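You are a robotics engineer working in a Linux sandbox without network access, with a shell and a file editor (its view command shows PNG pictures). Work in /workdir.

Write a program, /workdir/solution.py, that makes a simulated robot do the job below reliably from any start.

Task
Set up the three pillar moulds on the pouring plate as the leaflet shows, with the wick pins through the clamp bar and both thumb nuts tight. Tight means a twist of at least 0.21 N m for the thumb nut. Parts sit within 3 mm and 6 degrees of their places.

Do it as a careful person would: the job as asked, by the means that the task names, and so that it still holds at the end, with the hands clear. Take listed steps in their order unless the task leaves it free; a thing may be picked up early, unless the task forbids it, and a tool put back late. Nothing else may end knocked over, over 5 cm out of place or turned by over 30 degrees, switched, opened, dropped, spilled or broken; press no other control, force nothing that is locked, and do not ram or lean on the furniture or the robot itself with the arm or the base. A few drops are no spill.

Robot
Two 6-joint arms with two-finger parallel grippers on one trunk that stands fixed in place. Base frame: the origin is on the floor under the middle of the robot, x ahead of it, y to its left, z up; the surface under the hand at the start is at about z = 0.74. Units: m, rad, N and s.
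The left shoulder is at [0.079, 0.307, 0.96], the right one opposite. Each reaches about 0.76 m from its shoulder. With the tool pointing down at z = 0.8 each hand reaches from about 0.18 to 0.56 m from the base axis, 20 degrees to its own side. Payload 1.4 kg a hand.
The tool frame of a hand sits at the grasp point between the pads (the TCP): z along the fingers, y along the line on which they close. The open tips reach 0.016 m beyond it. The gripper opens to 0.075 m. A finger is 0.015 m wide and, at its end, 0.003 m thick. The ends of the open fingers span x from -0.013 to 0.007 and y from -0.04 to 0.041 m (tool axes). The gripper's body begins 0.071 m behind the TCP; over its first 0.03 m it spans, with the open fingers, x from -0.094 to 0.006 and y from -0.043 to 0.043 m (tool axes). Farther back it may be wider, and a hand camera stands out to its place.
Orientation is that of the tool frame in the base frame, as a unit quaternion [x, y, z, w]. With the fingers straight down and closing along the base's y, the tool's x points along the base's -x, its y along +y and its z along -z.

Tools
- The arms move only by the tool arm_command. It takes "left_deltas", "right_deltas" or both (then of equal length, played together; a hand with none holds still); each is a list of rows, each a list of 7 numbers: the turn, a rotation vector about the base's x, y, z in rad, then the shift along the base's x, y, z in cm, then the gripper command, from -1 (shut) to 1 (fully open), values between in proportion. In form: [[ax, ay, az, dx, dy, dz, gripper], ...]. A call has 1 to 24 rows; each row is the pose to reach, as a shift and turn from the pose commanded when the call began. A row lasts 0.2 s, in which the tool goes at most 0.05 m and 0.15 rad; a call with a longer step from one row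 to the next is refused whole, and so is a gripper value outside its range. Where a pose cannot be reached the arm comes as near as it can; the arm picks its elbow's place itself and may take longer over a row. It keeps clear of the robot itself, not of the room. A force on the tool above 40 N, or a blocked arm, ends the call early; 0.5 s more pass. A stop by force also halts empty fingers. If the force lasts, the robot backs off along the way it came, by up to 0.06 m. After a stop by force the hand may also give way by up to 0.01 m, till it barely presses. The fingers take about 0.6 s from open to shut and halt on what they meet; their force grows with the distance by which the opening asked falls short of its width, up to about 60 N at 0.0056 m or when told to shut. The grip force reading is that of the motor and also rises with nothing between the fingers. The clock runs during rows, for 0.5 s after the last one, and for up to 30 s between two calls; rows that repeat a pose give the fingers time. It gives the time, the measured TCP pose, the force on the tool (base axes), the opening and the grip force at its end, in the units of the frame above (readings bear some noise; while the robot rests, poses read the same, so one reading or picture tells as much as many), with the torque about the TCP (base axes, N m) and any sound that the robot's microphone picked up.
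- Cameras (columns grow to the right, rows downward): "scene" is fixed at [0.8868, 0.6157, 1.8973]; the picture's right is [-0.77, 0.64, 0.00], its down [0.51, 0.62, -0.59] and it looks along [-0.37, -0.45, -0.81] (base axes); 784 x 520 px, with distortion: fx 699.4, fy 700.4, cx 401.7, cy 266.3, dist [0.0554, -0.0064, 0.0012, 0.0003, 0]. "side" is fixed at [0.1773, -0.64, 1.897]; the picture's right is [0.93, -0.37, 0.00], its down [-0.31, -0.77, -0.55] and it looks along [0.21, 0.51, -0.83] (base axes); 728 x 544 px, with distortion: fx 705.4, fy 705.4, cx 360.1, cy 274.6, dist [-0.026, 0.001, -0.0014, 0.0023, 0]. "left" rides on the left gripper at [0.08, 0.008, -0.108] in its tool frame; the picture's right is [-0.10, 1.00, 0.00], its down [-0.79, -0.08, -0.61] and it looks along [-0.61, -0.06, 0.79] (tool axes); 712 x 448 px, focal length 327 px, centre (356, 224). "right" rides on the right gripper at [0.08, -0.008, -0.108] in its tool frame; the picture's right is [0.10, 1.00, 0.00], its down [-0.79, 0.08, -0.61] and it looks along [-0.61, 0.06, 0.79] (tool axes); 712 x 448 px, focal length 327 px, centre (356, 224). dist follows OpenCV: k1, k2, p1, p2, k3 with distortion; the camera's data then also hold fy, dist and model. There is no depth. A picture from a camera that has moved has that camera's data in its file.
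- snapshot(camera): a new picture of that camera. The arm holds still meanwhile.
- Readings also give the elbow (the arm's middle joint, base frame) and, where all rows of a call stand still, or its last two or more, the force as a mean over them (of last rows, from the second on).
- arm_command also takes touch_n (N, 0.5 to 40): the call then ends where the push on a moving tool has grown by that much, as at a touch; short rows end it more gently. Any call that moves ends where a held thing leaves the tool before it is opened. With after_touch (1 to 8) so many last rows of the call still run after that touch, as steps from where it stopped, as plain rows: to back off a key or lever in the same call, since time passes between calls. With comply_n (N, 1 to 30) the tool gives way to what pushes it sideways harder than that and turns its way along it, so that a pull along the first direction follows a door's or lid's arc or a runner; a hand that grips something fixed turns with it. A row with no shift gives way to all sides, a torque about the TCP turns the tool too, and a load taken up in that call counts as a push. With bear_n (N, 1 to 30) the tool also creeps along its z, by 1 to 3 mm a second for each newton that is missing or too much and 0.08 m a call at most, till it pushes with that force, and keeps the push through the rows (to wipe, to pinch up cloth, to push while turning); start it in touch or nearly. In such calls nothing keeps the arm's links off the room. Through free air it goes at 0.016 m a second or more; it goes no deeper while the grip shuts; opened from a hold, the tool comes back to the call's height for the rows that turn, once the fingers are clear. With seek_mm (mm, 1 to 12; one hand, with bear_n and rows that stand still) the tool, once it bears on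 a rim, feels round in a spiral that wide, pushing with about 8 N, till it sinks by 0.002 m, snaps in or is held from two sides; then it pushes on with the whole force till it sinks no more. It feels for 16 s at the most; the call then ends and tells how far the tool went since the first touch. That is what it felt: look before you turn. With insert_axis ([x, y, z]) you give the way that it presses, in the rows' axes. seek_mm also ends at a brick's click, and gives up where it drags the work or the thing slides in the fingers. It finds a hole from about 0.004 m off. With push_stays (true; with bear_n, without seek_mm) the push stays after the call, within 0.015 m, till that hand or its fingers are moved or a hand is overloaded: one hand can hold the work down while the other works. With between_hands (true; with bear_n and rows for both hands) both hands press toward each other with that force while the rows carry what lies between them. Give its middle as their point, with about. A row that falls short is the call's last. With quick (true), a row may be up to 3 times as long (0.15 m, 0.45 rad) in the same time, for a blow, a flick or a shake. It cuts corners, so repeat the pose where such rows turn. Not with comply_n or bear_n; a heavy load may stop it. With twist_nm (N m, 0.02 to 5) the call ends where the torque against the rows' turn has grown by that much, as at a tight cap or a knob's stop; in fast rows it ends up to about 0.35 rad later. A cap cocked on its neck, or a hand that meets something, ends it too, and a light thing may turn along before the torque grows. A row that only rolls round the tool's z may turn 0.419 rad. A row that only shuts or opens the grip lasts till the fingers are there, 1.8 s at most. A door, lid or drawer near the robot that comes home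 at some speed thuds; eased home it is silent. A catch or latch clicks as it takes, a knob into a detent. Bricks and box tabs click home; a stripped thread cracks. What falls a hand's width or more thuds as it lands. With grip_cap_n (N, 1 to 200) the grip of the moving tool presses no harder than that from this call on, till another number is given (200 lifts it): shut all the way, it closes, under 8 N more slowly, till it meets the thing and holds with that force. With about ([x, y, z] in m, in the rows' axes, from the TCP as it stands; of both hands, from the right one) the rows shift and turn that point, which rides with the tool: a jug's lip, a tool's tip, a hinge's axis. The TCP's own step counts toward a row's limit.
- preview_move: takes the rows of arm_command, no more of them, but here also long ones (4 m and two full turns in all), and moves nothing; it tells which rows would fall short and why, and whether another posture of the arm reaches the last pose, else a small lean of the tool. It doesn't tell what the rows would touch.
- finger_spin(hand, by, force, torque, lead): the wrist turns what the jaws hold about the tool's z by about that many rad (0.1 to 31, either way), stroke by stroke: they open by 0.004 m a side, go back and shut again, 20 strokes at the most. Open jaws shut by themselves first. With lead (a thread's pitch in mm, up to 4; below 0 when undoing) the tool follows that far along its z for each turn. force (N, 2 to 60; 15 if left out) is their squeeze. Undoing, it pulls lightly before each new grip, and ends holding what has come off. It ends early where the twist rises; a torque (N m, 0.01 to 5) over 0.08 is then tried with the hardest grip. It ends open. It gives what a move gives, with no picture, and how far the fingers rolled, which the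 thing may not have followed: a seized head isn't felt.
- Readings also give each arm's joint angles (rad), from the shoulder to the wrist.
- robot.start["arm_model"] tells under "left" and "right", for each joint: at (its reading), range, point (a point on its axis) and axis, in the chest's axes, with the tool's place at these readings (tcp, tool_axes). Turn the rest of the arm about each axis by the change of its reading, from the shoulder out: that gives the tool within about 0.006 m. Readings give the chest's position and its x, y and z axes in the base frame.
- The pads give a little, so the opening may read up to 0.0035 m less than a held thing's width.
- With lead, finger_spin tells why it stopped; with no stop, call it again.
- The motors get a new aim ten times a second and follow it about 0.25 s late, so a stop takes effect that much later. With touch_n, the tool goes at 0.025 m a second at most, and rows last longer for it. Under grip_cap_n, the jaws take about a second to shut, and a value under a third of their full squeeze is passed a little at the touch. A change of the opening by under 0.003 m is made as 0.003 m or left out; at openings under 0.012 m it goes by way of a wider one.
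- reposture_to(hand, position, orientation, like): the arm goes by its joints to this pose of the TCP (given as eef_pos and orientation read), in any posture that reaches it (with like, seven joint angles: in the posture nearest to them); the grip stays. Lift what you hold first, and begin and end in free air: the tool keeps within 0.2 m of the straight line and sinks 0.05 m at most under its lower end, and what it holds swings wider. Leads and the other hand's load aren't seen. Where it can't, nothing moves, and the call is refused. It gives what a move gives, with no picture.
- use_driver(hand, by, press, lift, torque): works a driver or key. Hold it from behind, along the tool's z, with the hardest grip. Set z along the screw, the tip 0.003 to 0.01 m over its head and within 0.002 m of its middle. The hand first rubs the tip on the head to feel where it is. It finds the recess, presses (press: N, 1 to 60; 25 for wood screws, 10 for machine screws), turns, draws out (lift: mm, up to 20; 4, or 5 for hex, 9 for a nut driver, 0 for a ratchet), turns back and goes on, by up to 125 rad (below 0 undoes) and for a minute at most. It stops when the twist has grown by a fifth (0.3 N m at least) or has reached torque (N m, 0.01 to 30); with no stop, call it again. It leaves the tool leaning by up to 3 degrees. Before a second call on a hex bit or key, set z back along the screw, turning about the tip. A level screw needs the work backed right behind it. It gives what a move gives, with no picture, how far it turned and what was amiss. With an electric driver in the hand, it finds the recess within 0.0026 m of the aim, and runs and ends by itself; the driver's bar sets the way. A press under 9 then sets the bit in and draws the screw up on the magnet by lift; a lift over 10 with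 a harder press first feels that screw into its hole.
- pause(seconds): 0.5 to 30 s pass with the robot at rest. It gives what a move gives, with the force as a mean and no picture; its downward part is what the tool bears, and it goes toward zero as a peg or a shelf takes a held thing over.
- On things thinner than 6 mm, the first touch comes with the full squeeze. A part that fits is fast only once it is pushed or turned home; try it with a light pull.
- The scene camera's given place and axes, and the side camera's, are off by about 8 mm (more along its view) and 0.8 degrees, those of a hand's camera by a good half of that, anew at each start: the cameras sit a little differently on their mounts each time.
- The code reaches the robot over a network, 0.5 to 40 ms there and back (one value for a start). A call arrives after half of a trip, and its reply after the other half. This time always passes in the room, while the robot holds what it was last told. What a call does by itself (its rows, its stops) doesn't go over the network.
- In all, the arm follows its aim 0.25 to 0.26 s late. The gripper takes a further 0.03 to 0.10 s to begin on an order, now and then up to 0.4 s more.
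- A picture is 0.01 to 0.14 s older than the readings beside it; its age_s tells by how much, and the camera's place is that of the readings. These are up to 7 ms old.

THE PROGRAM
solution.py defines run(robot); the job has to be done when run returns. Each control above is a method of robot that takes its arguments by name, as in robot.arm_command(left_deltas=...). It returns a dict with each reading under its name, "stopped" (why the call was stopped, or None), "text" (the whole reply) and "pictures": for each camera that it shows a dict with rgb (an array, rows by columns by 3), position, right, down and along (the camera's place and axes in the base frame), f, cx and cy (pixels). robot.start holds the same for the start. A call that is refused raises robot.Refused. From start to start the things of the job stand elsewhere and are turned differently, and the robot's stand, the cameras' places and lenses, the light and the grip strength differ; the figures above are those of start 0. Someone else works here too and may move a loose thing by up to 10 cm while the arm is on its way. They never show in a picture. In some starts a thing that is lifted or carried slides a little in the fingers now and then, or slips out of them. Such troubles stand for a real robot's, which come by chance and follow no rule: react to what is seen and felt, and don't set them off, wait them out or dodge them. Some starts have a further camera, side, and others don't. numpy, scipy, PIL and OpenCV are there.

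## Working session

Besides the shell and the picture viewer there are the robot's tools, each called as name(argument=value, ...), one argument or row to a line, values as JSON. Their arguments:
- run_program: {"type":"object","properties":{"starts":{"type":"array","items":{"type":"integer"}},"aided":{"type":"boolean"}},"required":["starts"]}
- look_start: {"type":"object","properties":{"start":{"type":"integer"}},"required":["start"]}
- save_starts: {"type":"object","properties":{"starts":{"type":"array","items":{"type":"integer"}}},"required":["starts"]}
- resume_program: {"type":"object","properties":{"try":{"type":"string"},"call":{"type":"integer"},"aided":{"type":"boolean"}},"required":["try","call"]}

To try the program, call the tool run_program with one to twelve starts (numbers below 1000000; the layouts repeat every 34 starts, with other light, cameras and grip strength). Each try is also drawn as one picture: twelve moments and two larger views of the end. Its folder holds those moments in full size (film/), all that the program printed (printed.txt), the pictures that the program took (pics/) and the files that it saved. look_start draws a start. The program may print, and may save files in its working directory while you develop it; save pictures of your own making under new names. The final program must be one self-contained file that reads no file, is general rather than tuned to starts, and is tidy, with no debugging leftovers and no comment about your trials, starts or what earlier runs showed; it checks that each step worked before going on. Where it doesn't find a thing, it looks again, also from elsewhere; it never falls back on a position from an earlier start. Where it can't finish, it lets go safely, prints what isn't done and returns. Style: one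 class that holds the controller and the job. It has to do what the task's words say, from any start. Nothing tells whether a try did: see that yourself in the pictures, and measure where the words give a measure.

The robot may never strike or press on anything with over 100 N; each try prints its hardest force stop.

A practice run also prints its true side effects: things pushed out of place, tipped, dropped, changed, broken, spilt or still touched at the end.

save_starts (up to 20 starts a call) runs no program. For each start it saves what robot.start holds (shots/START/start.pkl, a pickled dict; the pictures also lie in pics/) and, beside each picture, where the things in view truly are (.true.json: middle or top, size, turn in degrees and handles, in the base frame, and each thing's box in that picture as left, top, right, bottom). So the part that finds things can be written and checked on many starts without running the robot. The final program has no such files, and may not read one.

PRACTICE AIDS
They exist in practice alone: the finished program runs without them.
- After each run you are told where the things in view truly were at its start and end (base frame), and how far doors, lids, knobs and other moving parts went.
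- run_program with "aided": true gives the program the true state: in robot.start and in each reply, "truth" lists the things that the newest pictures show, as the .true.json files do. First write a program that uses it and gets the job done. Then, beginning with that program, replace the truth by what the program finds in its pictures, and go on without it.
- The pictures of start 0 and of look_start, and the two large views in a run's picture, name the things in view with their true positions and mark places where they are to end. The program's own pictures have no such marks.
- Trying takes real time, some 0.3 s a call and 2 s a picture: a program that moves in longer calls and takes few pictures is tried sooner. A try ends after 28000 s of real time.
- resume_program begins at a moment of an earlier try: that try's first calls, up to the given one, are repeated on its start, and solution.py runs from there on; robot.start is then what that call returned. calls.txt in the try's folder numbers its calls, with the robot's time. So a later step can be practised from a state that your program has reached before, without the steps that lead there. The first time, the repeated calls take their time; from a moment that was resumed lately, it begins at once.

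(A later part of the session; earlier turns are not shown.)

```bash
cd /workdir; ls; wc -l src/*; cat dev/mk.sh; ls runs | tail -20
```

```text
dev
pics
runs
shots
solution.py
src
start0
v
  291 src/a_head.py
  155 src/b_belief.py
  378 src/c_vision.py
  147 src/d_motion.py
   68 src/e_plan.py
  341 src/f_job.py
  179 src/z_dev.py
 1559 total
#!/bin/bash
# usage: mk.sh experiment-file
cd /workdir; cat src/[a-y]_*.py src/z_dev.py $1 > solution.py; python3 -c "import ast;ast.parse(open('/workdir/solution.py').read())"
035_start12
036_start6
037_start6
038_start12
038_start14
038_start3
038_start6
039_start6
040_start0
040_start1
040_start10
040_start12
040_start14
040_start17
040_start20
040_start23
040_start28
040_start30
040_start33
040_start6
```

```bash
cd /workdir; cat src/a_head.py
```

```text
"""Sets up the pillar mould rack: seals, wick pins, tubes, clamp bar, collars and thumb nuts.

Lengths are in mm, angles in rad, poses are 4 x 4 matrices. The hand cameras measure each part by
fitting its edges. One Kalman filter holds the parts' poses together with the errors of the arms
and of the camera mounts, so every picture also calibrates the arm that took it.
"""
from functools import cache, partial
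from types import SimpleNamespace as Record

import cv2
import numpy as np
from scipy.spatial import ConvexHull
from scipy.spatial.transform import Rotation

HANDS = ('left', 'right')
JOINTS = [0, 1, 3, 4, 5, 6]             # the six real joints among the seven readings
FRICTION = np.array([4, 8, 6, 4, 6, 4]) / 1000      # by how much each joint trails its command
STIFFNESS = np.array([80, 80, 80, 10, 10, 10])      # of the joints, in N m per rad
DEG = np.pi / 180
BOARD = 751.                            # the height of the work board
OPEN = 75.
POCKETS = {'hexagon': (6, 26, -78), 'round': (0, 28, 0), 'square': (4, 24, 78)}   # sides, half width, place
STUDS = (-130, 130)
STUD_TOP = 142.5
CLAMPED = 130.                          # the height of a tight nut over the board
# height: of the seat, catches: the heights above it where the part meets a guide, over: from where it comes down,
# force: that pushes it home, rock: whether it is rocked meanwhile, short and lean: by how many mm and degrees it may
# stay off the seat, aside: from where the seat is first seen
SEATS = {name: Record(**dict(zip(('height', 'catches', 'over', 'force', 'rock', 'short', 'lean', 'aside'), numbers))) for name, numbers in dict(
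    seal=(12, [5], 22, 4, 1, 1.6, 1.8, 0), pin=(24, [8], 25, 5, 0, 2, 1.8, 0), tube=(24, [8], 118, 10, 1, 2, 2, 0),
    bar=(109, [33.5, 23], 48, 7, 0, 2, 2, -45), collar=(121, [21.5], 38, 0, 0, 3, 4, 0), nut=(135, [7.5], 25, 6, 0, 5.8, 4, 0)).items()}
NEEDED = {'plate': 1, 'wick pin': 3, 'clamp bar': 1, 'collar': 2, 'thumb nut': 2,
          **{f'{form} {part}': 1 for form in POCKETS for part in ('seal', 'tube')}}
FINGER_OUTLINE = np.array([[-36.9, .3, -28.5], [-14, -.7, -.1], [-5.7, -.7, 8.7], [-2.1, -.2, 14.6], [5.7, .1, 14.6],
                           [7.8, 1.7, 13.1], [8.8, 4.7, -8.9], [9.6, 6.7, -19.7], [9.2, 20.8, -52]])
GOOD = .72                              # how clearly a part's edges have to show, against the camera's usual
HUES = {'round seal': 178, 'hexagon seal': 27, 'square seal': 340, 'clamp bar': 18, 'thumb nut': 43}
TRUNK = np.array([[1, 0, 0, 163], [0, 1, 0, 420], [0, -1, 0, 420], [0, 0, 1, 852.]])
LEAFLET = np.array([[0, -1, 0, -145], [0, 0, 1, 290.]])      # the space behind the plate, in the plate's frame
STEP, FINE = 7.5 * DEG, 4 * DEG         # by how much a loose and a snug nut are turned in a row
SNUG, TIGHT = .15, .33                  # torques in N m, the second with a margin for the joints' friction
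BACK = 70.                              # how far the hand stands back from a part to look at it
PAD = np.array([2.3, 0, 11])             # the point of the tool frame that is put on a part's axis


def require(condition, trouble):
    if not condition:
        raise RuntimeError(trouble)


def seen(thing):
    return thing.score is not None and thing.score > GOOD


def pose(place=(0, 0, 0), turn=None, yaw=0.):
    T = twist([*place, 0, 0, yaw])
    if turn is not None:
        T[:3, :3] = turn
    return T


def twist(x):
    """The pose, or poses, for rows of a shift and a rotation vector."""
    x = np.array(x, float)
    T = np.tile(np.eye(4), x.shape[:-1] + (1, 1))
    T[..., :3, :3] = Rotation.from_rotvec(x[..., 3:]).as_matrix()
    T[..., :3, 3] = x[..., :3]
    return T


def inv(T):
    return np.linalg.inv(T)


def put(T, points):
    return points @ np.swapaxes(T[..., :3, :3], -1, -2) + T[..., None, :3, 3]


def shifted(T, by):
    return pose(by) @ T


def gap(A, B):
    """The shift and the rotation vector that lead from pose A to pose B, in the outer frame's axes."""
    turn = Rotation.from_matrix(B[..., :3, :3] @ np.swapaxes(A[..., :3, :3], -1, -2))
    return np.concatenate([B[..., :3, 3] - A[..., :3, 3], turn.as_rotvec()], -1)


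def moved(T, by):
    """The inverse of gap: T shifted and turned about its own origin."""
    return pose(T[:3, 3] + by[:3], Rotation.from_rotvec(by[3:]).as_matrix() @ T[:3, :3])


def skew(v):
    return np.array([[0, -v[2], v[1]], [v[2], 0, -v[0]], [-v[1], v[0], 0]])


def adjoint(T):
    R = T[:3, :3]
    return np.block([[R, skew(T[:3, 3]) @ R], [np.zeros((3, 3)), R]])


def spread(across, up, tilt, turn):
    """A pose covariance from standard deviations in mm and degrees."""
    return np.diag(np.square([across, across, up, tilt * DEG, tilt * DEG, turn * DEG]))


def pointing(tilt, yaw):
    """The tool's orientation with the fingers tilted from straight down toward the heading yaw."""
    return Rotation.from_euler('ZY', [yaw, np.pi - tilt]).as_matrix()


def grip(shape, tilt, along=0.):
    """The tool's pose in the frame of a part that it holds, with the fingers closing along the part's y."""
    T = pose([along, 0, 0], pointing(tilt, 0)) @ pose(-PAD)
    return shifted(T, [0, 0, shape.tips - put(T, gripper(0).cloud[:8])[:, 2].min()])


def alike(shape):
    """The turns that leave a part as it is."""
    count = shape.sides or 24
    return twist(np.outer(np.arange(count) * 2 * np.pi / count, np.eye(6)[5]))


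def heading(T):
    return np.arctan2(T[1, 0], T[0, 0])


def upright(T):
    """The pose of a part that stands on the board under T."""
    return pose([*T[:2, 3], BOARD], yaw=heading(T))


def flats(sides):
    angle = (np.arange(sides or 24) + (sides == 6) / 2) * 2 * np.pi / (sides or 24)
    return np.c_[np.cos(angle), np.sin(angle)]


def corners(sides, half, x):
    N, h = flats(sides), np.resize(half, sides)
    return np.array([np.linalg.solve(N[[i - 1, i]], h[[i - 1, i]]) for i in range(sides)]) + [x, 0]


def line(a, b, step):
    """Samples of an edge: rows of a point, the edge's direction and the length that the sample stands for."""
    a, b = np.array(a, float), np.array(b, float)
    length = np.linalg.norm(b - a)
    n = max(2, int(length / step))
    return np.c_[a + (np.arange(n)[:, None] + .5) / n * (b - a), np.tile([*(b - a) / length, length / n], (n, 1))]


def ring(sides, half, z, x=0, step=2.):
    if sides:
        C = np.c_[corners(sides, half, x), np.full(sides, z)]
        return np.vstack([line(C[i - 1], C[i], step) for i in range(sides)])
    n = max(12, int(2 * np.pi * half / step))
    c, s = np.cos(np.arange(n) * 2 * np.pi / n), np.sin(np.arange(n) * 2 * np.pi / n)
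    return np.c_[x + half * c, half * s, np.full(n, z), -s, c, 0 * c, np.full(n, 2 * np.pi * half / n)]


def prism(sides, half, z0, z1, x=0):
    """The faces of an upright prism: rows of the outward normal and the offset."""
    N = flats(sides)
    return np.vstack([np.c_[N, np.zeros(len(N)), np.resize(half, len(N)) + N[:, 0] * x], [0, 0, 1, z1], [0, 0, -1, -z0]])


def model(rings, walls, solids, soft=False, **facts):
    """A part's look and bulk. Its origin is the middle of its underside.

    rings: level edges (sides, half width, z, x), walls: (sides, half width, z0, z1, x),
    solids: a wall's numbers and the half width and floor of a hole in it, or None.
    """
    edges = [ring(*r, step=2. if np.max(r[1]) < 100 else 5.) for r in rings]
    edges += [line([*c, z0], [*c, z1], 2.) for sides, half, z0, z1, x in walls if sides for c in corners(sides, half, x)]
    bodies = [(prism(*s[:5]), s[5] and prism(s[0], s[5][0], s[5][1], s[3] + 1, s[4])) for s in solids]
    cloud = np.vstack([ring(sides, half, z, x, 9.)[::6 if np.max(half) < 5 else 1, :3] for sides, half, z0, z1, x, _ in solids
                       for z in np.linspace(z0, z1, 2 + int((z1 - z0) / (5 if np.max(half) < 5 else 20)))])
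    middle = (cloud.min(0) + cloud.max(0)) / 2
    return Record(edges=np.vstack(edges), rods=[w[1:] for w in walls if not w[0]], bodies=bodies, cloud=cloud,
                  feet=np.array([[x, 0, 0.] for x in np.array([-1, 1]) * (cloud[:, 0].max() if facts['sides'] else 0)]),
                  soft=soft, middle=middle, radius=np.linalg.norm(cloud - middle, axis=1).max(), **facts)


def kit():
    """The models of the parts.

    sides: symmetry (0 is round), width: across the grip, tips: the fingertips' height in the grip,
    tone: points that show the part's colour.
    """
    parts = {}
    rings, walls = [(4, (149.6, 44.6), .5, 0), (4, (149.6, 44.6), 11.6, 0)], []
    solids = [(4, (149.8, 44.8), 0, 12, 0, None)]
    for form, (n, a, x) in POCKETS.items():
        rim, boss = a + .45 + 3.15 * (np.cos(np.pi / n) if n else 1), a - 5.9
        rings += [(n, rim, 12, x), (n, rim, 16.9, x), (n, a + .45, 15.5, x), (n, a + .45, 12, x)]
        solids += [(n, rim, 12, 15.5, x, (a + .45, 0)), (n, rim, 15.5, 17, x, (a + 1.8, 0))]
        parts[form + ' seal'] = model(
            [(n, half, z, 0) for half, z in ((a, .8), (a, 11.7), (boss, 12), (boss, 18.4), (boss - 1.5, 20), (13.65, 20),
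                                             (12.45, 18.8), (12.45, 12))],
            [(n, a, .8, 11.7, 0), (n, boss, 12, 18.4, 0)],
            [(n, a, .8, 11.7, 0, None), (n, boss, 11.7, 18.4, 0, (12.45, 12)), (n, boss - 1.5, 18.4, 20, 0, (13.65, 12))],
            sides=n, width=2 * boss, tips=12.9, soft=True, tone=ring(n, a - 3, 12)[:, :3])
        parts[form + ' tube'] = model(
            [(n, a - 3, 0, 0), (n, a - 3, 85, 0), (n, a - 5.5, 84.8, 0)], [(n, a - 3, 0, 85, 0)],
            [(n, a - 3, 0, 85, 0, (a - 5.5, -1))], sides=n, width=2 * a - 6, tips=54, tone=ring(n, a - 3, 60)[:, :3])
    for x in STUDS:
        rings += [(0, 3.9, 12, x), (0, 2.9, STUD_TOP, x)]
        walls += [(0, 3.95, 12, 140, x)]
        solids += [(0, 4, 12, 140.5, x, None), (0, 2.9, 140.5, STUD_TOP, x, None)]
    parts['plate'] = model(rings, walls, solids, sides=1, width=63.2, tips=12.8, tone=line([-145, 38, 12], [145, 38, 12], 9)[:, :3])
    parts['wick pin'] = model([(0, 11.8, .2, 0), (0, 12, 4.4, 0)], [(0, 1.5, 4.4, 107, 0)],
                              [(0, 12, 0, 4.4, 0, None), (0, 1.5, 4.4, 108, 0, None)],
                              sides=0, width=3, tips=42, tone=ring(0, 7, 4.4)[:, :3])
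    parts['clamp bar'] = model(
        [(4, (150, 11), 0, 0), (4, (150, 11), 12, 0)] + [(0, 4.55, 12, x) for x in STUDS]
        + [(0, 2.8, 12, x) for _, _, x in POCKETS.values()], [(4, (150, 11), 0, 12, 0)], [(4, (150, 11), 0, 12, 0, None)],
        sides=2, width=22, tips=2, tone=line([-145, 7, 12], [145, 7, 12], 9)[:, :3])
    parts['collar'] = model([(0, 11, .2, 0), (0, 11, 9, 0), (0, 4.4, 8.1, 0)], [(0, 11, 0, 9, 0)],
                            [(0, 11, 0, 8.1, 0, (4.4, -1)), (0, 11, 8.1, 9, 0, (5.5, -1))],
                            sides=0, width=22, tips=1.5, tone=ring(0, 8, 9)[:, :3])
    parts['thumb nut'] = model([(0, 14.7, 4, 0), (0, 14.7, 14, 0), (0, 13.7, 15.1, 0), (0, 4.3, 15, 0), (0, 9.3, 0, 0)],
                               [(0, 14.7, 4, 14, 0)],
                               [(0, 9.3, 0, 4, 0, None), (0, 14.7, 4, 14, 0, None), (0, 13.7, 14, 15, 0, None)],
                               sides=0, width=29, tips=3, tone=ring(0, 9, 15)[:, :3])
    return parts


def squeezed(shape, ratio):
    """The model of a soft part that the fingers have narrowed along its y."""
    def narrow(faces):
        faces = faces / [1, ratio, 1, 1]
        return faces / np.linalg.norm(faces[:, :3], axis=1)[:, None]

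    edges = shape.edges * [1, ratio, 1, 1, ratio, 1, 1]
    edges[:, 3:6] /= np.linalg.norm(edges[:, 3:6], axis=1)[:, None]
    bodies = [(narrow(body), None if hole is None else narrow(hole)) for body, hole in shape.bodies]
    return Record(**{**vars(shape), 'edges': edges, 'rods': [], 'bodies': bodies})


@cache
def gripper(opening):
    """The hand in its tool frame as convex bodies: the fingers, the body, the wrist and the camera."""
    def slab(*rows):
        return [(x, y, z) for z, x0, x1, y0, y1 in rows for x in (x0, x1) for y in (y0, y1)]

    knee = (-19, -32, 10, 0, 8)
    finger = [slab((14.6, -2.2, 5.8, 0, 2.5), (11, -5, 8, 0, 3.3), knee),
              slab(knee, (-42, -60, 10, 0, 18), (-54, -95, 10, 0, 24), (-71, -95, 10, 0, 25))]
    pieces = [(np.array(p) + [0, opening / 2, 0]) * [1, side, 1] for side in (-1, 1) for p in finger]
    pieces += [slab((-62, -94, 7, -43, 43), (-110, -94, 7, -43, 43)), slab((-110, -80, -8, -36, 36), (-205, -80, -8, -36, 36)),
               slab((-105, 0, 70, -12, 12), (-128, 0, 70, -12, 12)),
               slab((-97, 90, 91, -22, 22), (-118, 66, 109, -22, 22), (-139, 84, 85, -22, 22))]
    faces = [np.unique(ConvexHull(p).equations.round(6), axis=0) * [1, 1, 1, -1] for p in pieces]
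    edges = np.vstack([line(*(FINGER_OUTLINE[i:i + 2] + [0, opening / 2, 0]) * [1, side, 1], 2.)
                       for side in (-1, 1) for i in range(len(FINGER_OUTLINE) - 1)])
    return Record(faces=faces, bodies=[(f + [0, 0, 0, 1.2], None) for f in faces[:5]], cloud=np.vstack(pieces), edges=edges,
                  rods=[], middle=np.array([-40., 0, -45]), radius=120.)


def apart(bodies, points):
    """The least distance of the points from any of the convex bodies."""
    faces = np.vstack(bodies)
    starts = np.cumsum([0] + [len(body) for body in bodies[:-1]])
    return np.maximum.reduceat(points @ faces[:, :3].T - faces[:, 3], starts, axis=1).min()


def carried(T, faces):
    """The faces of a body that has been moved to the pose T."""
    normals = faces[:, :3] @ T[:3, :3].T
    return np.c_[normals, faces[:, 3] + normals @ T[:3, 3]]


def crossing(faces, grow, points, eye):
    """The stretch of each line of sight, from its point (0) to the eye (1), that lies inside a convex body."""
    a = points @ faces[:, :3].T - faces[:, 3] - grow
    d = faces[:, :3] @ eye - faces[:, 3] - grow - a
    t = -a / np.where(np.abs(d) < 1e-9, 1e-9, d)
    return np.where(d <= -1e-9, t, 0).max(1), np.where(d > -1e-9, t, 1).min(1)


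def hidden(shape, points, eye):
    result = np.zeros(len(points), bool)
    for body, hole in shape.bodies:
        enter, leave = crossing(body, -.3, points, eye)
        hit = leave > enter
        if hole is not None and hit.any():
            first, last = crossing(hole, .3, points[hit], eye)
            hit[hit] = (first > enter[hit] + 1e-6) | (last < leave[hit] - 1e-6)
        result |= hit
    return result
```

```bash
cd /workdir; cat src/b_belief.py
```

```text
class MouldRack:
    """The controller and the job."""

    def __init__(self, robot):
        self.robot, self.reply = robot, robot.start
        self.kit = kit()
        self.P = np.zeros((0, 0))
        self.nodes, self.things = [], []
        self.arms = {hand: self.make_arm(hand) for hand in HANDS}
        self.plate = self.site = None
        self.lost, self.strayed = [], set()
        self.dice = np.random.default_rng(0)

    # ---- The filter: a tree of uncertain poses ----

    def add_node(self, T, parent, covariance, **facts):
        n = len(self.P)
        self.P = np.pad(self.P, (0, 6))
        self.P[n:, n:] = covariance
        self.nodes.append(Record(T=T, parent=parent, block=slice(n, n + 6), **facts))
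        return self.nodes[-1]

    def add_thing(self, name, T):
        self.things.append(self.add_node(T, None, self.resting(30, 20), name=name, shape=self.kit[name], score=None,
                                         placed=False, astray=False, snug=False, tries=0))
        return self.things[-1]

    def forget(self, thing):
        """Marks a thing that has left its place to be searched for."""
        W = self.where(thing)
        if thing is self.plate:
            self.reset(thing, upright(W), None, self.resting(3, 3))
            thing.astray = True
        else:
            self.things = [t for t in self.things if t is not thing]
            self.lost.append(W[:3, 3])
        self.strayed.add(thing.name)

    @staticmethod
    def resting(across, turn):
        return spread(across, .15, .1, turn)

    def reset(self, node, T, parent, covariance):
        """Forgets what was known of a node and gives it a pose relative to a parent."""
        node.T, node.parent = T, parent
        self.P[node.block] = self.P[:, node.block] = 0
        self.P[node.block, node.block] = covariance

    def locate(self, node):
        """A node's pose in the base frame, and how it changes in its own axes with the filter's state."""
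        J = np.zeros((6, len(self.P)))
        if node is None:
            return np.eye(4), J
        T, J = self.locate(node.parent)
        if hasattr(node, 'hand'):
            arm = self.arms[node.hand]
            F, rates = self.forward(arm, arm.q + arm.offset.T)
            link = inv(arm.foot) @ F
            T, J = T @ link, adjoint(inv(link)) @ J
            J[:, arm.offset.block] = np.kron(np.eye(2), F[:3, :3].T) @ rates
        J = adjoint(inv(node.T)) @ J
        J[:, node.block] += np.eye(6)
        return T @ node.T, J

    def where(self, node):
        return self.locate(node)[0]

    def correct(self, G, H, pull):
        """A Kalman update by a measurement of G x with information H and information vector pull."""
        K = self.P @ G.T @ inv(np.eye(6) + H @ G @ self.P @ G.T)
        x = K @ pull
        self.P -= K @ H @ G @ self.P
        self.P = (self.P + self.P.T) / 2
        for node in self.nodes:
            node.T = node.T + x[node.block] if node.T.ndim == 1 else node.T @ twist(x[node.block])

    # ---- The arms ----

    def make_arm(self, hand):
        spec, chest = self.reply['arm_model'][hand], 1000 * np.array(self.reply['chest position'])
        points = 1000 * np.array(spec['point'])[JOINTS] + chest
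        axes = np.array(spec['axis'])[JOINTS]
        axes /= np.linalg.norm(axes, axis=1)[:, None]
        screws = np.zeros((6, 4, 4))
        for K, axis, point in zip(screws, axes, points):
            K[:3, :3], K[:3, 3] = skew(axis), np.cross(point, axis)
        tool = pose(1000 * np.array(spec['tcp']) + chest, Rotation.from_matrix(np.transpose(spec['tool_axes'])).as_matrix())
        arm = Record(hand=hand, points=points, axes=axes, screws=screws, zero=np.array(spec['at'])[JOINTS], zero_tool=tool,
                     limits=np.array(spec['range'])[JOINTS].T, foot=pose(points[0]), grip=OPEN, load=None, held=0.,
                     mounted=False, adrift=False, clarity=.6, sag=np.zeros(6), friction=FRICTION.copy())
        arm.limits[0, 2] = .4       # the elbow never comes straight
        self.read(arm)
        arm.aim = arm.seen_at = arm.reading
        picture = self.reply['pictures'][hand]
        camera = pose(1000 * np.array(picture['position']), Rotation.from_matrix(
            np.c_[picture['right'], picture['down'], picture['along']]).as_matrix())
        arm.offset = self.add_node(np.zeros(6), None, np.diag(np.square([.7, .8, .8, 1.8, 1.8, 1.8])) * DEG ** 2)
        arm.base = self.add_node(arm.foot, None, spread(6, 4, .5, .5))
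        arm.tool = self.add_node(np.eye(4), arm.base, spread(.5, .5, .12, .12), hand=hand)
        arm.camera = self.add_node(inv(arm.reading) @ camera, arm.tool, spread(4, 6, .6, .4))
        return arm

    def other(self, arm):
        return self.arms[HANDS[arm.hand == 'left']]

    def read(self, arm):
        r, hand = self.reply, arm.hand
        arm.reading = pose(1000 * np.array(r[hand + '_eef_pos']), Rotation.from_quat(r[hand + '_orientation']).as_matrix())
        arm.q = self.backward(arm, arm.reading, np.array(r[hand + '_joint angles'])[JOINTS], arm.limits + [[-1], [1]], 2)[0]
        arm.opening = 1000 * r[hand + '_width']

    @staticmethod
    def forward(arm, q):
        """The tool's pose for joint angles q, and its rates of shift and turn for each joint."""
        T, points, axes = np.tile(np.eye(4), q.shape[:-1] + (1, 1)), [], []
        for i, K in enumerate(arm.screws):
            points.append(T[..., :3, :3] @ arm.points[i] + T[..., :3, 3])
            axes.append(T[..., :3, :3] @ arm.axes[i])
            angle = (q[..., i] - arm.zero[i])[..., None, None]
            T = T @ (np.eye(4) + np.sin(angle) * K + (1 - np.cos(angle)) * (K @ K))
        T = T @ arm.zero_tool
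        points, axes = np.stack(points, -2), np.stack(axes, -2)
        return T, np.swapaxes(np.concatenate([np.cross(axes, T[..., None, :3, 3] - points), axes], -1), -1, -2)

    def backward(self, arm, T, q, limits, rounds):
        """Joint angles for poses T, from the guess q on, and by how much they miss."""
        weight = np.array([1, 1, 1, 200, 200, 200.])
        for _ in range(rounds):
            F, rates = self.forward(arm, q)
            J = rates * weight[:, None]
            step = np.linalg.solve(np.swapaxes(J, -1, -2) @ J + 10 * np.eye(6),
                                   np.swapaxes(J, -1, -2) @ (gap(F, T) * weight)[..., None])[..., 0]
            q = np.clip(q + step / np.maximum(1, np.abs(step).max(-1, keepdims=True) / .5), *limits)
        return q, np.linalg.norm(gap(self.forward(arm, q)[0], T) * weight, axis=-1)

    def true_pose(self, arm, q):
        """Where the tool truly is at joint readings q."""
        return arm.base.T @ inv(arm.foot) @ self.forward(arm, q + arm.offset.T)[0] @ arm.tool.T

    def joints_for(self, arm, T, guess=None):
        """The joint readings at which the tool truly is at T, and the joints' leeway there, which is 0 out of reach.

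        The limits hold both for the readings and for the joints' true angles.
        """
        rounds = 6
        if guess is None:
            out = T[..., :2, 3] - arm.points[0, :2]
            guess = [0, .4, 1.5, .8, 1.57, 0] + np.arctan2(out[..., 1:], out[..., :1]) * np.eye(6)[0] * arm.axes[0, 2]
            rounds = 14
        q, miss = self.backward(arm, arm.foot @ inv(arm.base.T) @ T @ inv(arm.tool.T), guess + arm.offset.T, arm.limits + arm.offset.T, rounds)
        true, short = self.backward(arm, T, q, arm.limits, 5)
        both = np.stack([q - arm.offset.T, true])
        return both[0], np.minimum(both - arm.limits[0], arm.limits[1] - both).min(0) * (np.maximum(miss, short) < 1)[..., None]
```

```bash
cd /workdir; cat src/c_vision.py
```

```text
    # ---- Seeing ----

    def view(self, arm, picture):
        """Prepares a hand camera's picture. The small error of the arm's model is partly new in each."""
        keep = .7 * np.exp(-np.linalg.norm(gap(arm.seen_at, arm.reading) * [1, 1, 1, 200, 200, 200]) / 50)
        block = arm.tool.block
        arm.tool.T = twist(keep * gap(np.eye(4), arm.tool.T))
        self.P[block] *= keep
        self.P[:, block] *= keep
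        self.P[block, block] += (1 - keep ** 2) * spread(.5, .5, .12, .12)
        arm.seen_at = arm.reading
        image = cv2.GaussianBlur(picture['rgb'].astype(np.float32), (0, 0), .5)
        return Record(arm=arm, image=image, f=picture['f'], centre=np.array([picture['cx'], picture['cy']]) - .5,
                      hand=gripper(round(arm.opening) + (arm.load is not None)), grain=None)

    @staticmethod
    def pixels(view, points):
        return view.f * points[..., :2] / np.maximum(points[..., 2:], 1) + view.centre

    @staticmethod
    def inside(view, uv, margin=3):
        return ((uv > margin) & (uv < np.array(view.image.shape[1::-1]) - 1 - margin)).all(-1)

    def blockers(self, view, thing=None):
        """What may hide a thing: shapes with their poses in the camera's frame."""
        back = inv(self.where(view.arm.camera))
        other = self.other(view.arm)
        return [(t.shape, back @ self.where(t)) for t in self.things if t is not thing] + [
            (view.hand, inv(view.arm.camera.T)), (gripper(round(other.opening)), back @ self.where(other.tool))]

    def outline(self, view, shape, blockers, T):
        """The visible edge samples of a shape at pose T in the camera's frame, and which share of it they are."""
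        eye, edges = inv(T)[:3, 3], [shape.edges]
        for radius, z0, z1, x in shape.rods:
            out = eye[:2] - [x, 0]
            if np.linalg.norm(out) > 1.05 * radius:
                for angle in np.arctan2(out[1], out[0]) + np.array([-1, 1]) * np.arccos(radius / np.linalg.norm(out)):
                    foot = [x + radius * np.cos(angle), radius * np.sin(angle)]
                    edges.append(line([*foot, z0], [*foot, z1], 3.))
        edges = np.vstack(edges)
        if shape is not view.hand:
            edges = edges[~hidden(shape, edges[:, :3], eye)]
        points = put(T, edges[:, :3])
        shown = (points[:, 2] > 20) & self.inside(view, self.pixels(view, points))
        rays = points / np.linalg.norm(points, axis=1)[:, None]
        for other, U in blockers:
            middle = put(U, other.middle)[0]
            near = shown & (np.linalg.norm(np.cross(rays, middle), axis=1) < other.radius + 3)
            if near.any():
                shown[near] = ~hidden(other, put(inv(U), points[near]), inv(U)[:3, 3])
        edges, points = edges[shown], points[shown]
        along = 10 * (self.pixels(view, points + .1 * edges[:, 3:6] @ T[:3, :3].T) - self.pixels(view, points))
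        scale = np.linalg.norm(along, axis=1) + 1e-9
        return Record(points=edges[:, :3], normals=along[:, ::-1] * [-1, 1] / scale[:, None],
                      weights=np.minimum(scale * edges[:, 6] / 3, 1), share=shown.mean() if len(shown) else 0)

    def slopes(self, view, edge, T):
        """How each sample moves across its edge in the picture as the shape moves in its own axes."""
        points = put(T, edge.points)
        across = view.f / points[:, 2:] * np.c_[edge.normals, -(edge.normals * points[:, :2]).sum(1) / points[:, 2]]
        across = across @ T[:3, :3]
        return self.pixels(view, points), np.c_[across, np.cross(edge.points, across)]

    @staticmethod
    def ridges(view, uv, normals, reach):
        """Colour steps along each sample's normal: their distances and how clear they are."""
        offsets = np.arange(-reach - 1, reach + 1.1, .5)
        grid = uv[:, None] + offsets[:, None] * normals[:, None]
        lines = [cv2.remap(view.image, (grid + k * normals[:, None, ::-1] * [1, -1]).astype(np.float32), None,
                           cv2.INTER_CUBIC, borderMode=cv2.BORDER_REPLICATE) for k in (-1, 0, 1)]
        profile = sum(lines) / 3
        slope = np.linalg.norm(profile[:, 2:] - profile[:, :-2], axis=2)
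        a, b, c = slope[:, :-2], slope[:, 1:-1], slope[:, 2:]
        askew = np.linalg.norm(lines[2] - lines[0], axis=2)[:, 2:-2] / 2
        clear = np.where((b > a) & (b >= c) & (b > 3), b ** 2 / (b ** 2 + 7 ** 2 + 6 * askew ** 2), 0)
        best = np.argsort(-clear, 1)[:, :5]
        places = offsets[2:-2] + .25 * (a - c) / np.minimum(a - 2 * b + c, -1e-6)
        return np.take_along_axis(places, best, 1), np.take_along_axis(clear, best, 1)

    def fit(self, view, trace, T, S, x):
        """Draws an outline onto the picture's edges, from T moved by x on, with S as the prior covariance of x."""
        result = Record(score=0., x=x, size=0., share=0.)
        for widths in ((2.5, 2.5, 2, 1.6, 1.3), (1.2, 1, .8, .7, .7, .7)):
            U = T @ twist(x)
            edge = trace(U)
            if edge.weights.sum() < 6:
                return result
            start = self.pixels(view, put(U, edge.points))
            places, clear = self.ridges(view, start, edge.normals, int(3 * widths[0]))
            for width in widths:
                uv, J = self.slopes(view, edge, T @ twist(x))
                off = places - ((uv - start) * edge.normals).sum(1)[:, None]
                match = clear * np.exp(-.5 * (off / width) ** 2)
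                total = match.sum(1)
                weights = edge.weights * total / (total + .3)
                H = J.T @ (J * weights[:, None]) / (1.3 * width) ** 2
                pull = J.T @ (edge.weights * (match * off).sum(1) / (total + .3)) / (1.3 * width) ** 2 + H @ x
                x = S @ np.linalg.solve(np.eye(6) + H @ S, pull)
        return Record(score=weights.sum() / edge.weights.sum(), x=x, H=H, pull=pull, size=edge.weights.sum(), share=edge.share)

    def rate(self, view, edge, poses):
        """How well the grain of the picture runs along an outline at each of many poses."""
        if view.grain is None:
            gx, gy = (cv2.Sobel(view.image, cv2.CV_32F, dx, 1 - dx) / 8 for dx in (1, 0))
            xx, xy, yy = (gx * gx).sum(2), (gx * gy).sum(2), (gy * gy).sum(2)
            view.grain = cv2.GaussianBlur(np.dstack([xx - yy, 2 * xy]) / (xx + yy + 8 ** 2)[..., None], (0, 0), 1.8)
        some = slice(None, None, 1 + len(edge.points) // 90)
        nx, ny = edge.normals[some].T
        grain = cv2.remap(view.grain, self.pixels(view, put(poses, edge.points[some])).astype(np.float32), None, cv2.INTER_LINEAR)
        return (grain[..., 0] * (nx * nx - ny * ny) + grain[..., 1] * 2 * nx * ny) @ edge.weights[some] / edge.weights[some].sum()

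    def doubt(self, view, edge, T, S):
        """By how many pixels an outline may be off."""
        J = self.slopes(view, edge, T)[1]
        return np.sqrt(np.einsum('ij,jk,ik->i', J, S, J).mean()) if edge.weights.sum() > 6 else 0

    def hunt(self, view, trace, T, S):
        """The best fit of an outline whose pose is T give or take S; trace gives the outline for a pose."""
        edge = trace(T)
        starts, doubt = [np.zeros(6)], self.doubt(view, edge, T, S)
        if doubt > 2.2:
            J = self.slopes(view, edge, T)[1]
            values, vectors = np.linalg.eigh(S)
            root = vectors * np.sqrt(np.maximum(values, 0))
            X = 1.3 * self.dice.standard_normal((int(min(300 * doubt, 8000)), 6)) @ root.T
            for jitter in (.3, .15, .07):
                elite = X[np.argsort(-self.rate(view, edge, T @ twist(X)))[:40]]
                X = np.vstack([elite, np.repeat(elite, 25, 0) + jitter * self.dice.standard_normal((1000, 6)) @ root.T])
            for x in X[np.argsort(-self.rate(view, edge, T @ twist(X)))[:300]]:
                if len(starts) < 4 and all(np.std(J @ (x - s)) > 2 for s in starts):
                    starts.append(x)
        return max((self.fit(view, trace, T, S, x) for x in starts), key=lambda f: f.score)

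    def expect(self, view, node):
        """A node's pose in the camera's frame, how that changes with the state, and its covariance."""
        (W, J), (C, JC) = self.locate(node), self.locate(view.arm.camera)
        G = J - adjoint(inv(W) @ C) @ JC
        return inv(C) @ W, G, G @ self.P @ G.T

    def accept(self, G, found, bias):
        """Feeds a fit to the filter, allowing for a bias, in mm, that all its edges share."""
        soften = inv(np.eye(6) + found.H @ spread(bias, bias, bias / 2, bias / 2))
        self.correct(G, soften @ found.H, soften @ found.pull)

    def see_fingers(self, view):
        """Measures from the open fingers how the camera sits on its mount."""
        camera = view.arm.camera
        T = inv(camera.T)
        G = np.zeros((6, len(self.P)))
        G[:, camera.block] = -adjoint(camera.T)
        found = self.hunt(view, partial(self.outline, view, view.hand, []), T, G @ self.P @ G.T)
        if found.score > .55:
            self.accept(G, found, .5)
        return found.score > .55

    def measure(self, view, thing, slack):
        """Fits one thing to the picture. Returns the score, or None where too little of it shows.

        slack: how far the thing may have been shifted without the filter's knowledge.
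        """
        T, G, S = self.expect(view, thing)
        trace = partial(self.outline, view, thing.shape, self.blockers(view, thing))
        share = trace(T).share
        if share < (.25 if thing.shape.radius < 100 else .05):
            return None
        slack = slack * (share > .2)
        found = self.hunt(view, trace, T, S + slack)
        if found.size < 15:
            return None
        score = found.score / view.arm.clarity
        if score > GOOD:
            view.arm.clarity += .04 * (found.score - view.arm.clarity)
            blur = inv(found.H + 1e-6 * np.eye(6)) + spread(.3, .3, .2, .2)
            if found.x @ np.linalg.solve(S + blur, found.x) > 14:
                self.P[thing.block, thing.block] += 4 * slack
            self.accept(G, found, np.linalg.norm(T[:3, 3]) / 1500)
        return score

    def align(self, view, things):
        """Where the camera's own pose is in doubt, fits all standing things as one."""
        T, G, S = self.expect(view, things[0])
        members = [(t.shape, self.blockers(view, t), inv(self.where(things[0])) @ self.where(t)) for t in things]

        def trace(U):
            edges = [self.outline(view, shape, [(s, U @ inv(T) @ B) for s, B in blockers[:-2]] + blockers[-2:], U @ link)
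                     for shape, blockers, link in members]
            return Record(points=np.vstack([put(link, e.points) for e, (_, _, link) in zip(edges, members)]), share=1.,
                          normals=np.vstack([e.normals for e in edges]), weights=np.concatenate([e.weights for e in edges]))

        if self.doubt(view, trace(T), T, S) > 3:
            found = self.hunt(view, trace, T, S)
            if found.score < .64 * view.arm.clarity or found.size < 60:
                return False
            self.accept(G, found, .7)
        return True

    def slack(self, thing):
        """How far a thing may have shifted since the last picture: on the board, or between the fingers."""
        if thing.placed:
            return np.zeros((6, 6))
        if thing.parent is None or thing.parent is self.plate:
            return self.resting(1, 1)
        A = adjoint(inv(thing.T) @ pose(PAD))
        return A @ np.diag(np.square([1, .2, 1, .2 * DEG, 1.5 * DEG, .3 * DEG])) @ A.T

    def study(self, view):
        """Measures every thing near the camera, the most prominent first. Returns whether the picture fits as a whole."""
        eye, load = self.where(view.arm.camera)[:3, 3], view.arm.load
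        if load is not None and load.shape.soft:
            load.shape = squeezed(self.kit[load.name], (view.arm.opening + .6) / load.shape.width)
        for thing in self.things:
            thing.score, thing.distance = None, np.linalg.norm(self.where(thing)[:3, 3] - eye)
        near = sorted((t for t in self.things if t.distance < 330 + 2 * t.shape.radius), key=lambda t: t.distance / t.shape.radius)
        standing = [t for t in near if t.parent is None or t.parent is self.plate]
        if standing and not self.align(view, standing):
            return False
        for thing in near:
            thing.score = self.measure(view, thing, self.slack(thing))
        scores = [t.score for t in standing if t.score is not None]
        if len(scores) > 1 and np.percentile(scores, 70) < GOOD * .9:
            return False
        for thing in near:
            if thing.score is None or thing.score > GOOD or thing.placed or thing is self.plate:
                continue
            if thing.parent is not None:
                thing.score = self.measure(view, thing, 12 * self.slack(thing) + spread(0, 2, 2, 0))
            elif thing.score < GOOD / 2 and thing.name not in self.strayed:
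                self.forget(thing)
        return True

    def tinted(self, view, name, T):
        """Whether the picture has a part's colour where the part would be."""
        uv = self.pixels(view, put(T, self.kit[name].tone))
        uv = uv[self.inside(view, uv)].astype(int)
        if not len(uv):
            return False
        hue, saturation, _ = cv2.cvtColor(np.median(view.image[uv[:, 1], uv[:, 0]], 0)[None, None] / 255, cv2.COLOR_RGB2HSV)[0, 0]
        if name not in HUES:
            return saturation < .45
        return saturation > .3 and abs((hue - HUES[name] + 180) % 360 - 180) < 22

    def picture(self, arm):
        return self.robot.snapshot(camera=arm.hand)['pictures'][arm.hand]

    def look(self, arm):
        """Takes and studies a picture; where it fits badly, another one, with less trust in the hand's and the plate's pose."""
        for again in (True, False):
            view = self.view(arm, self.picture(arm))
            if not arm.mounted and arm.opening > OPEN - 2:
                arm.mounted = self.see_fingers(view)
            view.aligned = self.study(view)
            if view.aligned or not again:
                return view
            self.P[arm.tool.block, arm.tool.block] += spread(6, 6, 1.5, 1.5)
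            if self.plate is not None and self.plate.parent is None:
                self.P[self.plate.block, self.plate.block] += spread(4, 0, 0, 2)
            self.play(arm, [arm.aim])

    # ---- Finding ----

    def scan(self, view, name, spots, yaws):
        """Fits of a kind of part that stands upright within 30 mm of one of the spots."""
        shape, blockers = self.kit[name], self.blockers(view)
        camera, J = self.locate(view.arm.camera)
        back, grid, leads = inv(camera), np.mgrid[-30:31:3, -30:31:3, :1].reshape(3, -1).T, []
        for spot in spots:
            for yaw in yaws:
                W = pose(spot, yaw=yaw)
                edge = self.outline(view, shape, blockers[-2:], back @ W)
                if edge.share < .3 or edge.weights.sum() < 12:
                    break
                poses = np.tile(W, (len(grid), 1, 1))
                poses[:, :3, 3] += grid
                rates = np.where(self.vacant(poses[:, :3, 3]), self.rate(view, edge, back @ poses), -1)
                leads.append((rates.max(), poses[rates.argmax()]))
        finds, tried = [], []
        for _, W in sorted(leads, key=lambda lead: -lead[0])[:40]:
            near = sum(np.linalg.norm(W[:3, 3] - other) < 15 for other in tried)
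            if len(tried) < 8 and near < 2 and self.tinted(view, name, back @ W):
                tried.append(W[:3, 3])
                G = adjoint(inv(back @ W)) @ J
                S = self.resting(2.5, np.ptp(yaws[:2]) / DEG / 2) + G @ self.P @ G.T * np.outer(*2 * [[0, 0, 1, 1, 1, 0]])
                fit = self.hunt(view, partial(self.outline, view, shape, blockers), back @ W, S)
                if fit.score > min(.51, .82 * view.arm.clarity) and fit.share > .5 and fit.size > 12:
                    finds.append(Record(name=name, fit=fit, seen=back @ W @ twist(fit.x)))
        return finds

    def vacant(self, points, margin=8, skip=None):
        """Whether points lie clear of the known things' footprints."""
        free = np.ones(len(points), bool)
        for thing in self.things:
            if thing.parent is None and thing is not skip:
                faces = carried(self.where(thing), max((body for body, _ in thing.shape.bodies), key=lambda b: b[:-2, 3].sum() / len(b)))
                free &= (points @ faces[:-2, :3].T - faces[:-2, 3]).max(1) > margin
        return free

    def missing(self):
        return [name for name, count in NEEDED.items() if sum(t.name == name for t in self.things) < count]

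    def adopt(self, view, finds):
        """Takes the best of the fits as the things that are missing."""
        for find in sorted(finds, key=lambda f: -f.fit.score):
            W = self.where(view.arm.camera) @ find.seen
            if find.name in self.missing() and self.vacant(W[None, :3, 3])[0]:
                T, G, _ = self.expect(view, self.add_thing(find.name, upright(W)))
                find.fit.pull = find.fit.H @ gap(np.eye(4), inv(T) @ find.seen)
                self.accept(G, find.fit, .4)

    def peer(self, point, turns=(-.5, 0, .5), hands=HANDS):
        """Looks at a point of the board from above all things, with the hand that gets there best."""
        options = []
        for arm in (self.arms[hand] for hand in hands):
            out = np.arctan2(*(point - arm.points[0])[1::-1])
            for tilt in np.arange(0, 51, 10) * DEG:
                poses = np.array([pose(point, pointing(tilt, out + turn)) @ pose([10, 0, -200 / np.cos(tilt)]) for turn in turns])
                options += [(cost + 2 * tilt, arm, T) for cost, T in zip(self.strain(arm, poses), poses) if cost < np.inf]
        for _, arm, T in sorted(options, key=lambda option: option[0])[:4]:
            arm.grip = OPEN if arm.load is None else arm.grip
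            if self.reach(arm, T):
                return self.look(arm)
        return None

    def find_plate(self, askew=12):
        """Searches for the plate, which lies across the robot's way give or take so many degrees."""
        yaws = np.add.outer([-90, 90], np.arange(-askew, askew + 1, 3)).ravel() * DEG
        for x, y in ((460, 170), (460, 30), (460, 310), (580, 170), (380, 170), (580, 30), (580, 310)):
            view = self.peer(np.array([x, y, BOARD]), hands=HANDS[:1])
            if view:
                spots = np.mgrid[-60:121:60, -120:121:60, :1].reshape(3, -1).T + [x, y, BOARD]
                self.adopt(view, self.scan(view, 'plate', spots, yaws))
            for thing in self.things:
                if thing.name == 'plate':
                    return thing
        raise RuntimeError('the pouring plate is not to be seen')

    def find_plate_again(self):
        if self.peer(self.where(self.plate)[:3, 3]) and not seen(self.plate):
            rack = [t for t in self.things if t is self.plate or t.parent is self.plate]
            self.things = [t for t in self.things if not any(t is part for part in rack)]
            try:
                self.plate = self.find_plate(30)
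            finally:
                self.things += [t for t in rack if t.parent is not None or t is self.plate]
            for thing in rack:
                thing.parent = thing.parent and self.plate
        self.plate.astray = False

    def in_sight(self, view, points):
        """Which points of the base frame a picture shows, well inside its frame and not too far off."""
        camera = self.where(view.arm.camera)
        seen = put(inv(camera), points)
        shown = (seen[:, 2] > 20) & self.inside(view, self.pixels(view, seen), 22) & (np.linalg.norm(seen, axis=1) < 400)
        for shape, U in self.blockers(view):
            shown &= ~hidden(shape, put(inv(U), seen), inv(U)[:3, 3])
        return shown

    def find(self, near):
        """Searches the board for the loose parts that are missing, from the point near outward."""
        tiles = put(self.site, np.mgrid[-360:361:60, -210:91:60, :1].reshape(3, -1).T) * [1, 1, 0] + [0, 0, BOARD]
        for turns in ((-.5, 0, .5), (-1.3, -1, 1, 1.3)):
            unseen, point = self.vacant(tiles, -20), np.r_[near[:2], BOARD]
            while self.missing() and unseen.any():
                view = self.peer(point, turns)
                if view and view.aligned:
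                    shown = self.in_sight(view, tiles + [0, 0, 5])
                    self.adopt(view, [find for name in self.missing() for find in self.scan(view, name, tiles[shown], self.headings(name))])
                    unseen &= ~shown
                unseen &= np.linalg.norm(tiles - point, axis=1) > 45
                costs = np.linalg.norm(tiles - point, axis=1) + .5 * np.linalg.norm(tiles - near, axis=1)
                first = tiles[np.where(unseen, costs, np.inf).argmin()]
                point = tiles[unseen & (np.linalg.norm(tiles - first, axis=1) < 130)].mean(0) if unseen.any() else point
                unseen &= (tiles != first).any(1) | (np.linalg.norm(first - point) < 45)
        return not self.missing()

    def headings(self, name):
        sides = self.kit[name].sides
        count = 45 if name == 'clamp bar' else 24 // sides if sides else 1
        return heading(self.site) + np.arange(count) * 2 * np.pi / max(sides, 1) / count
```

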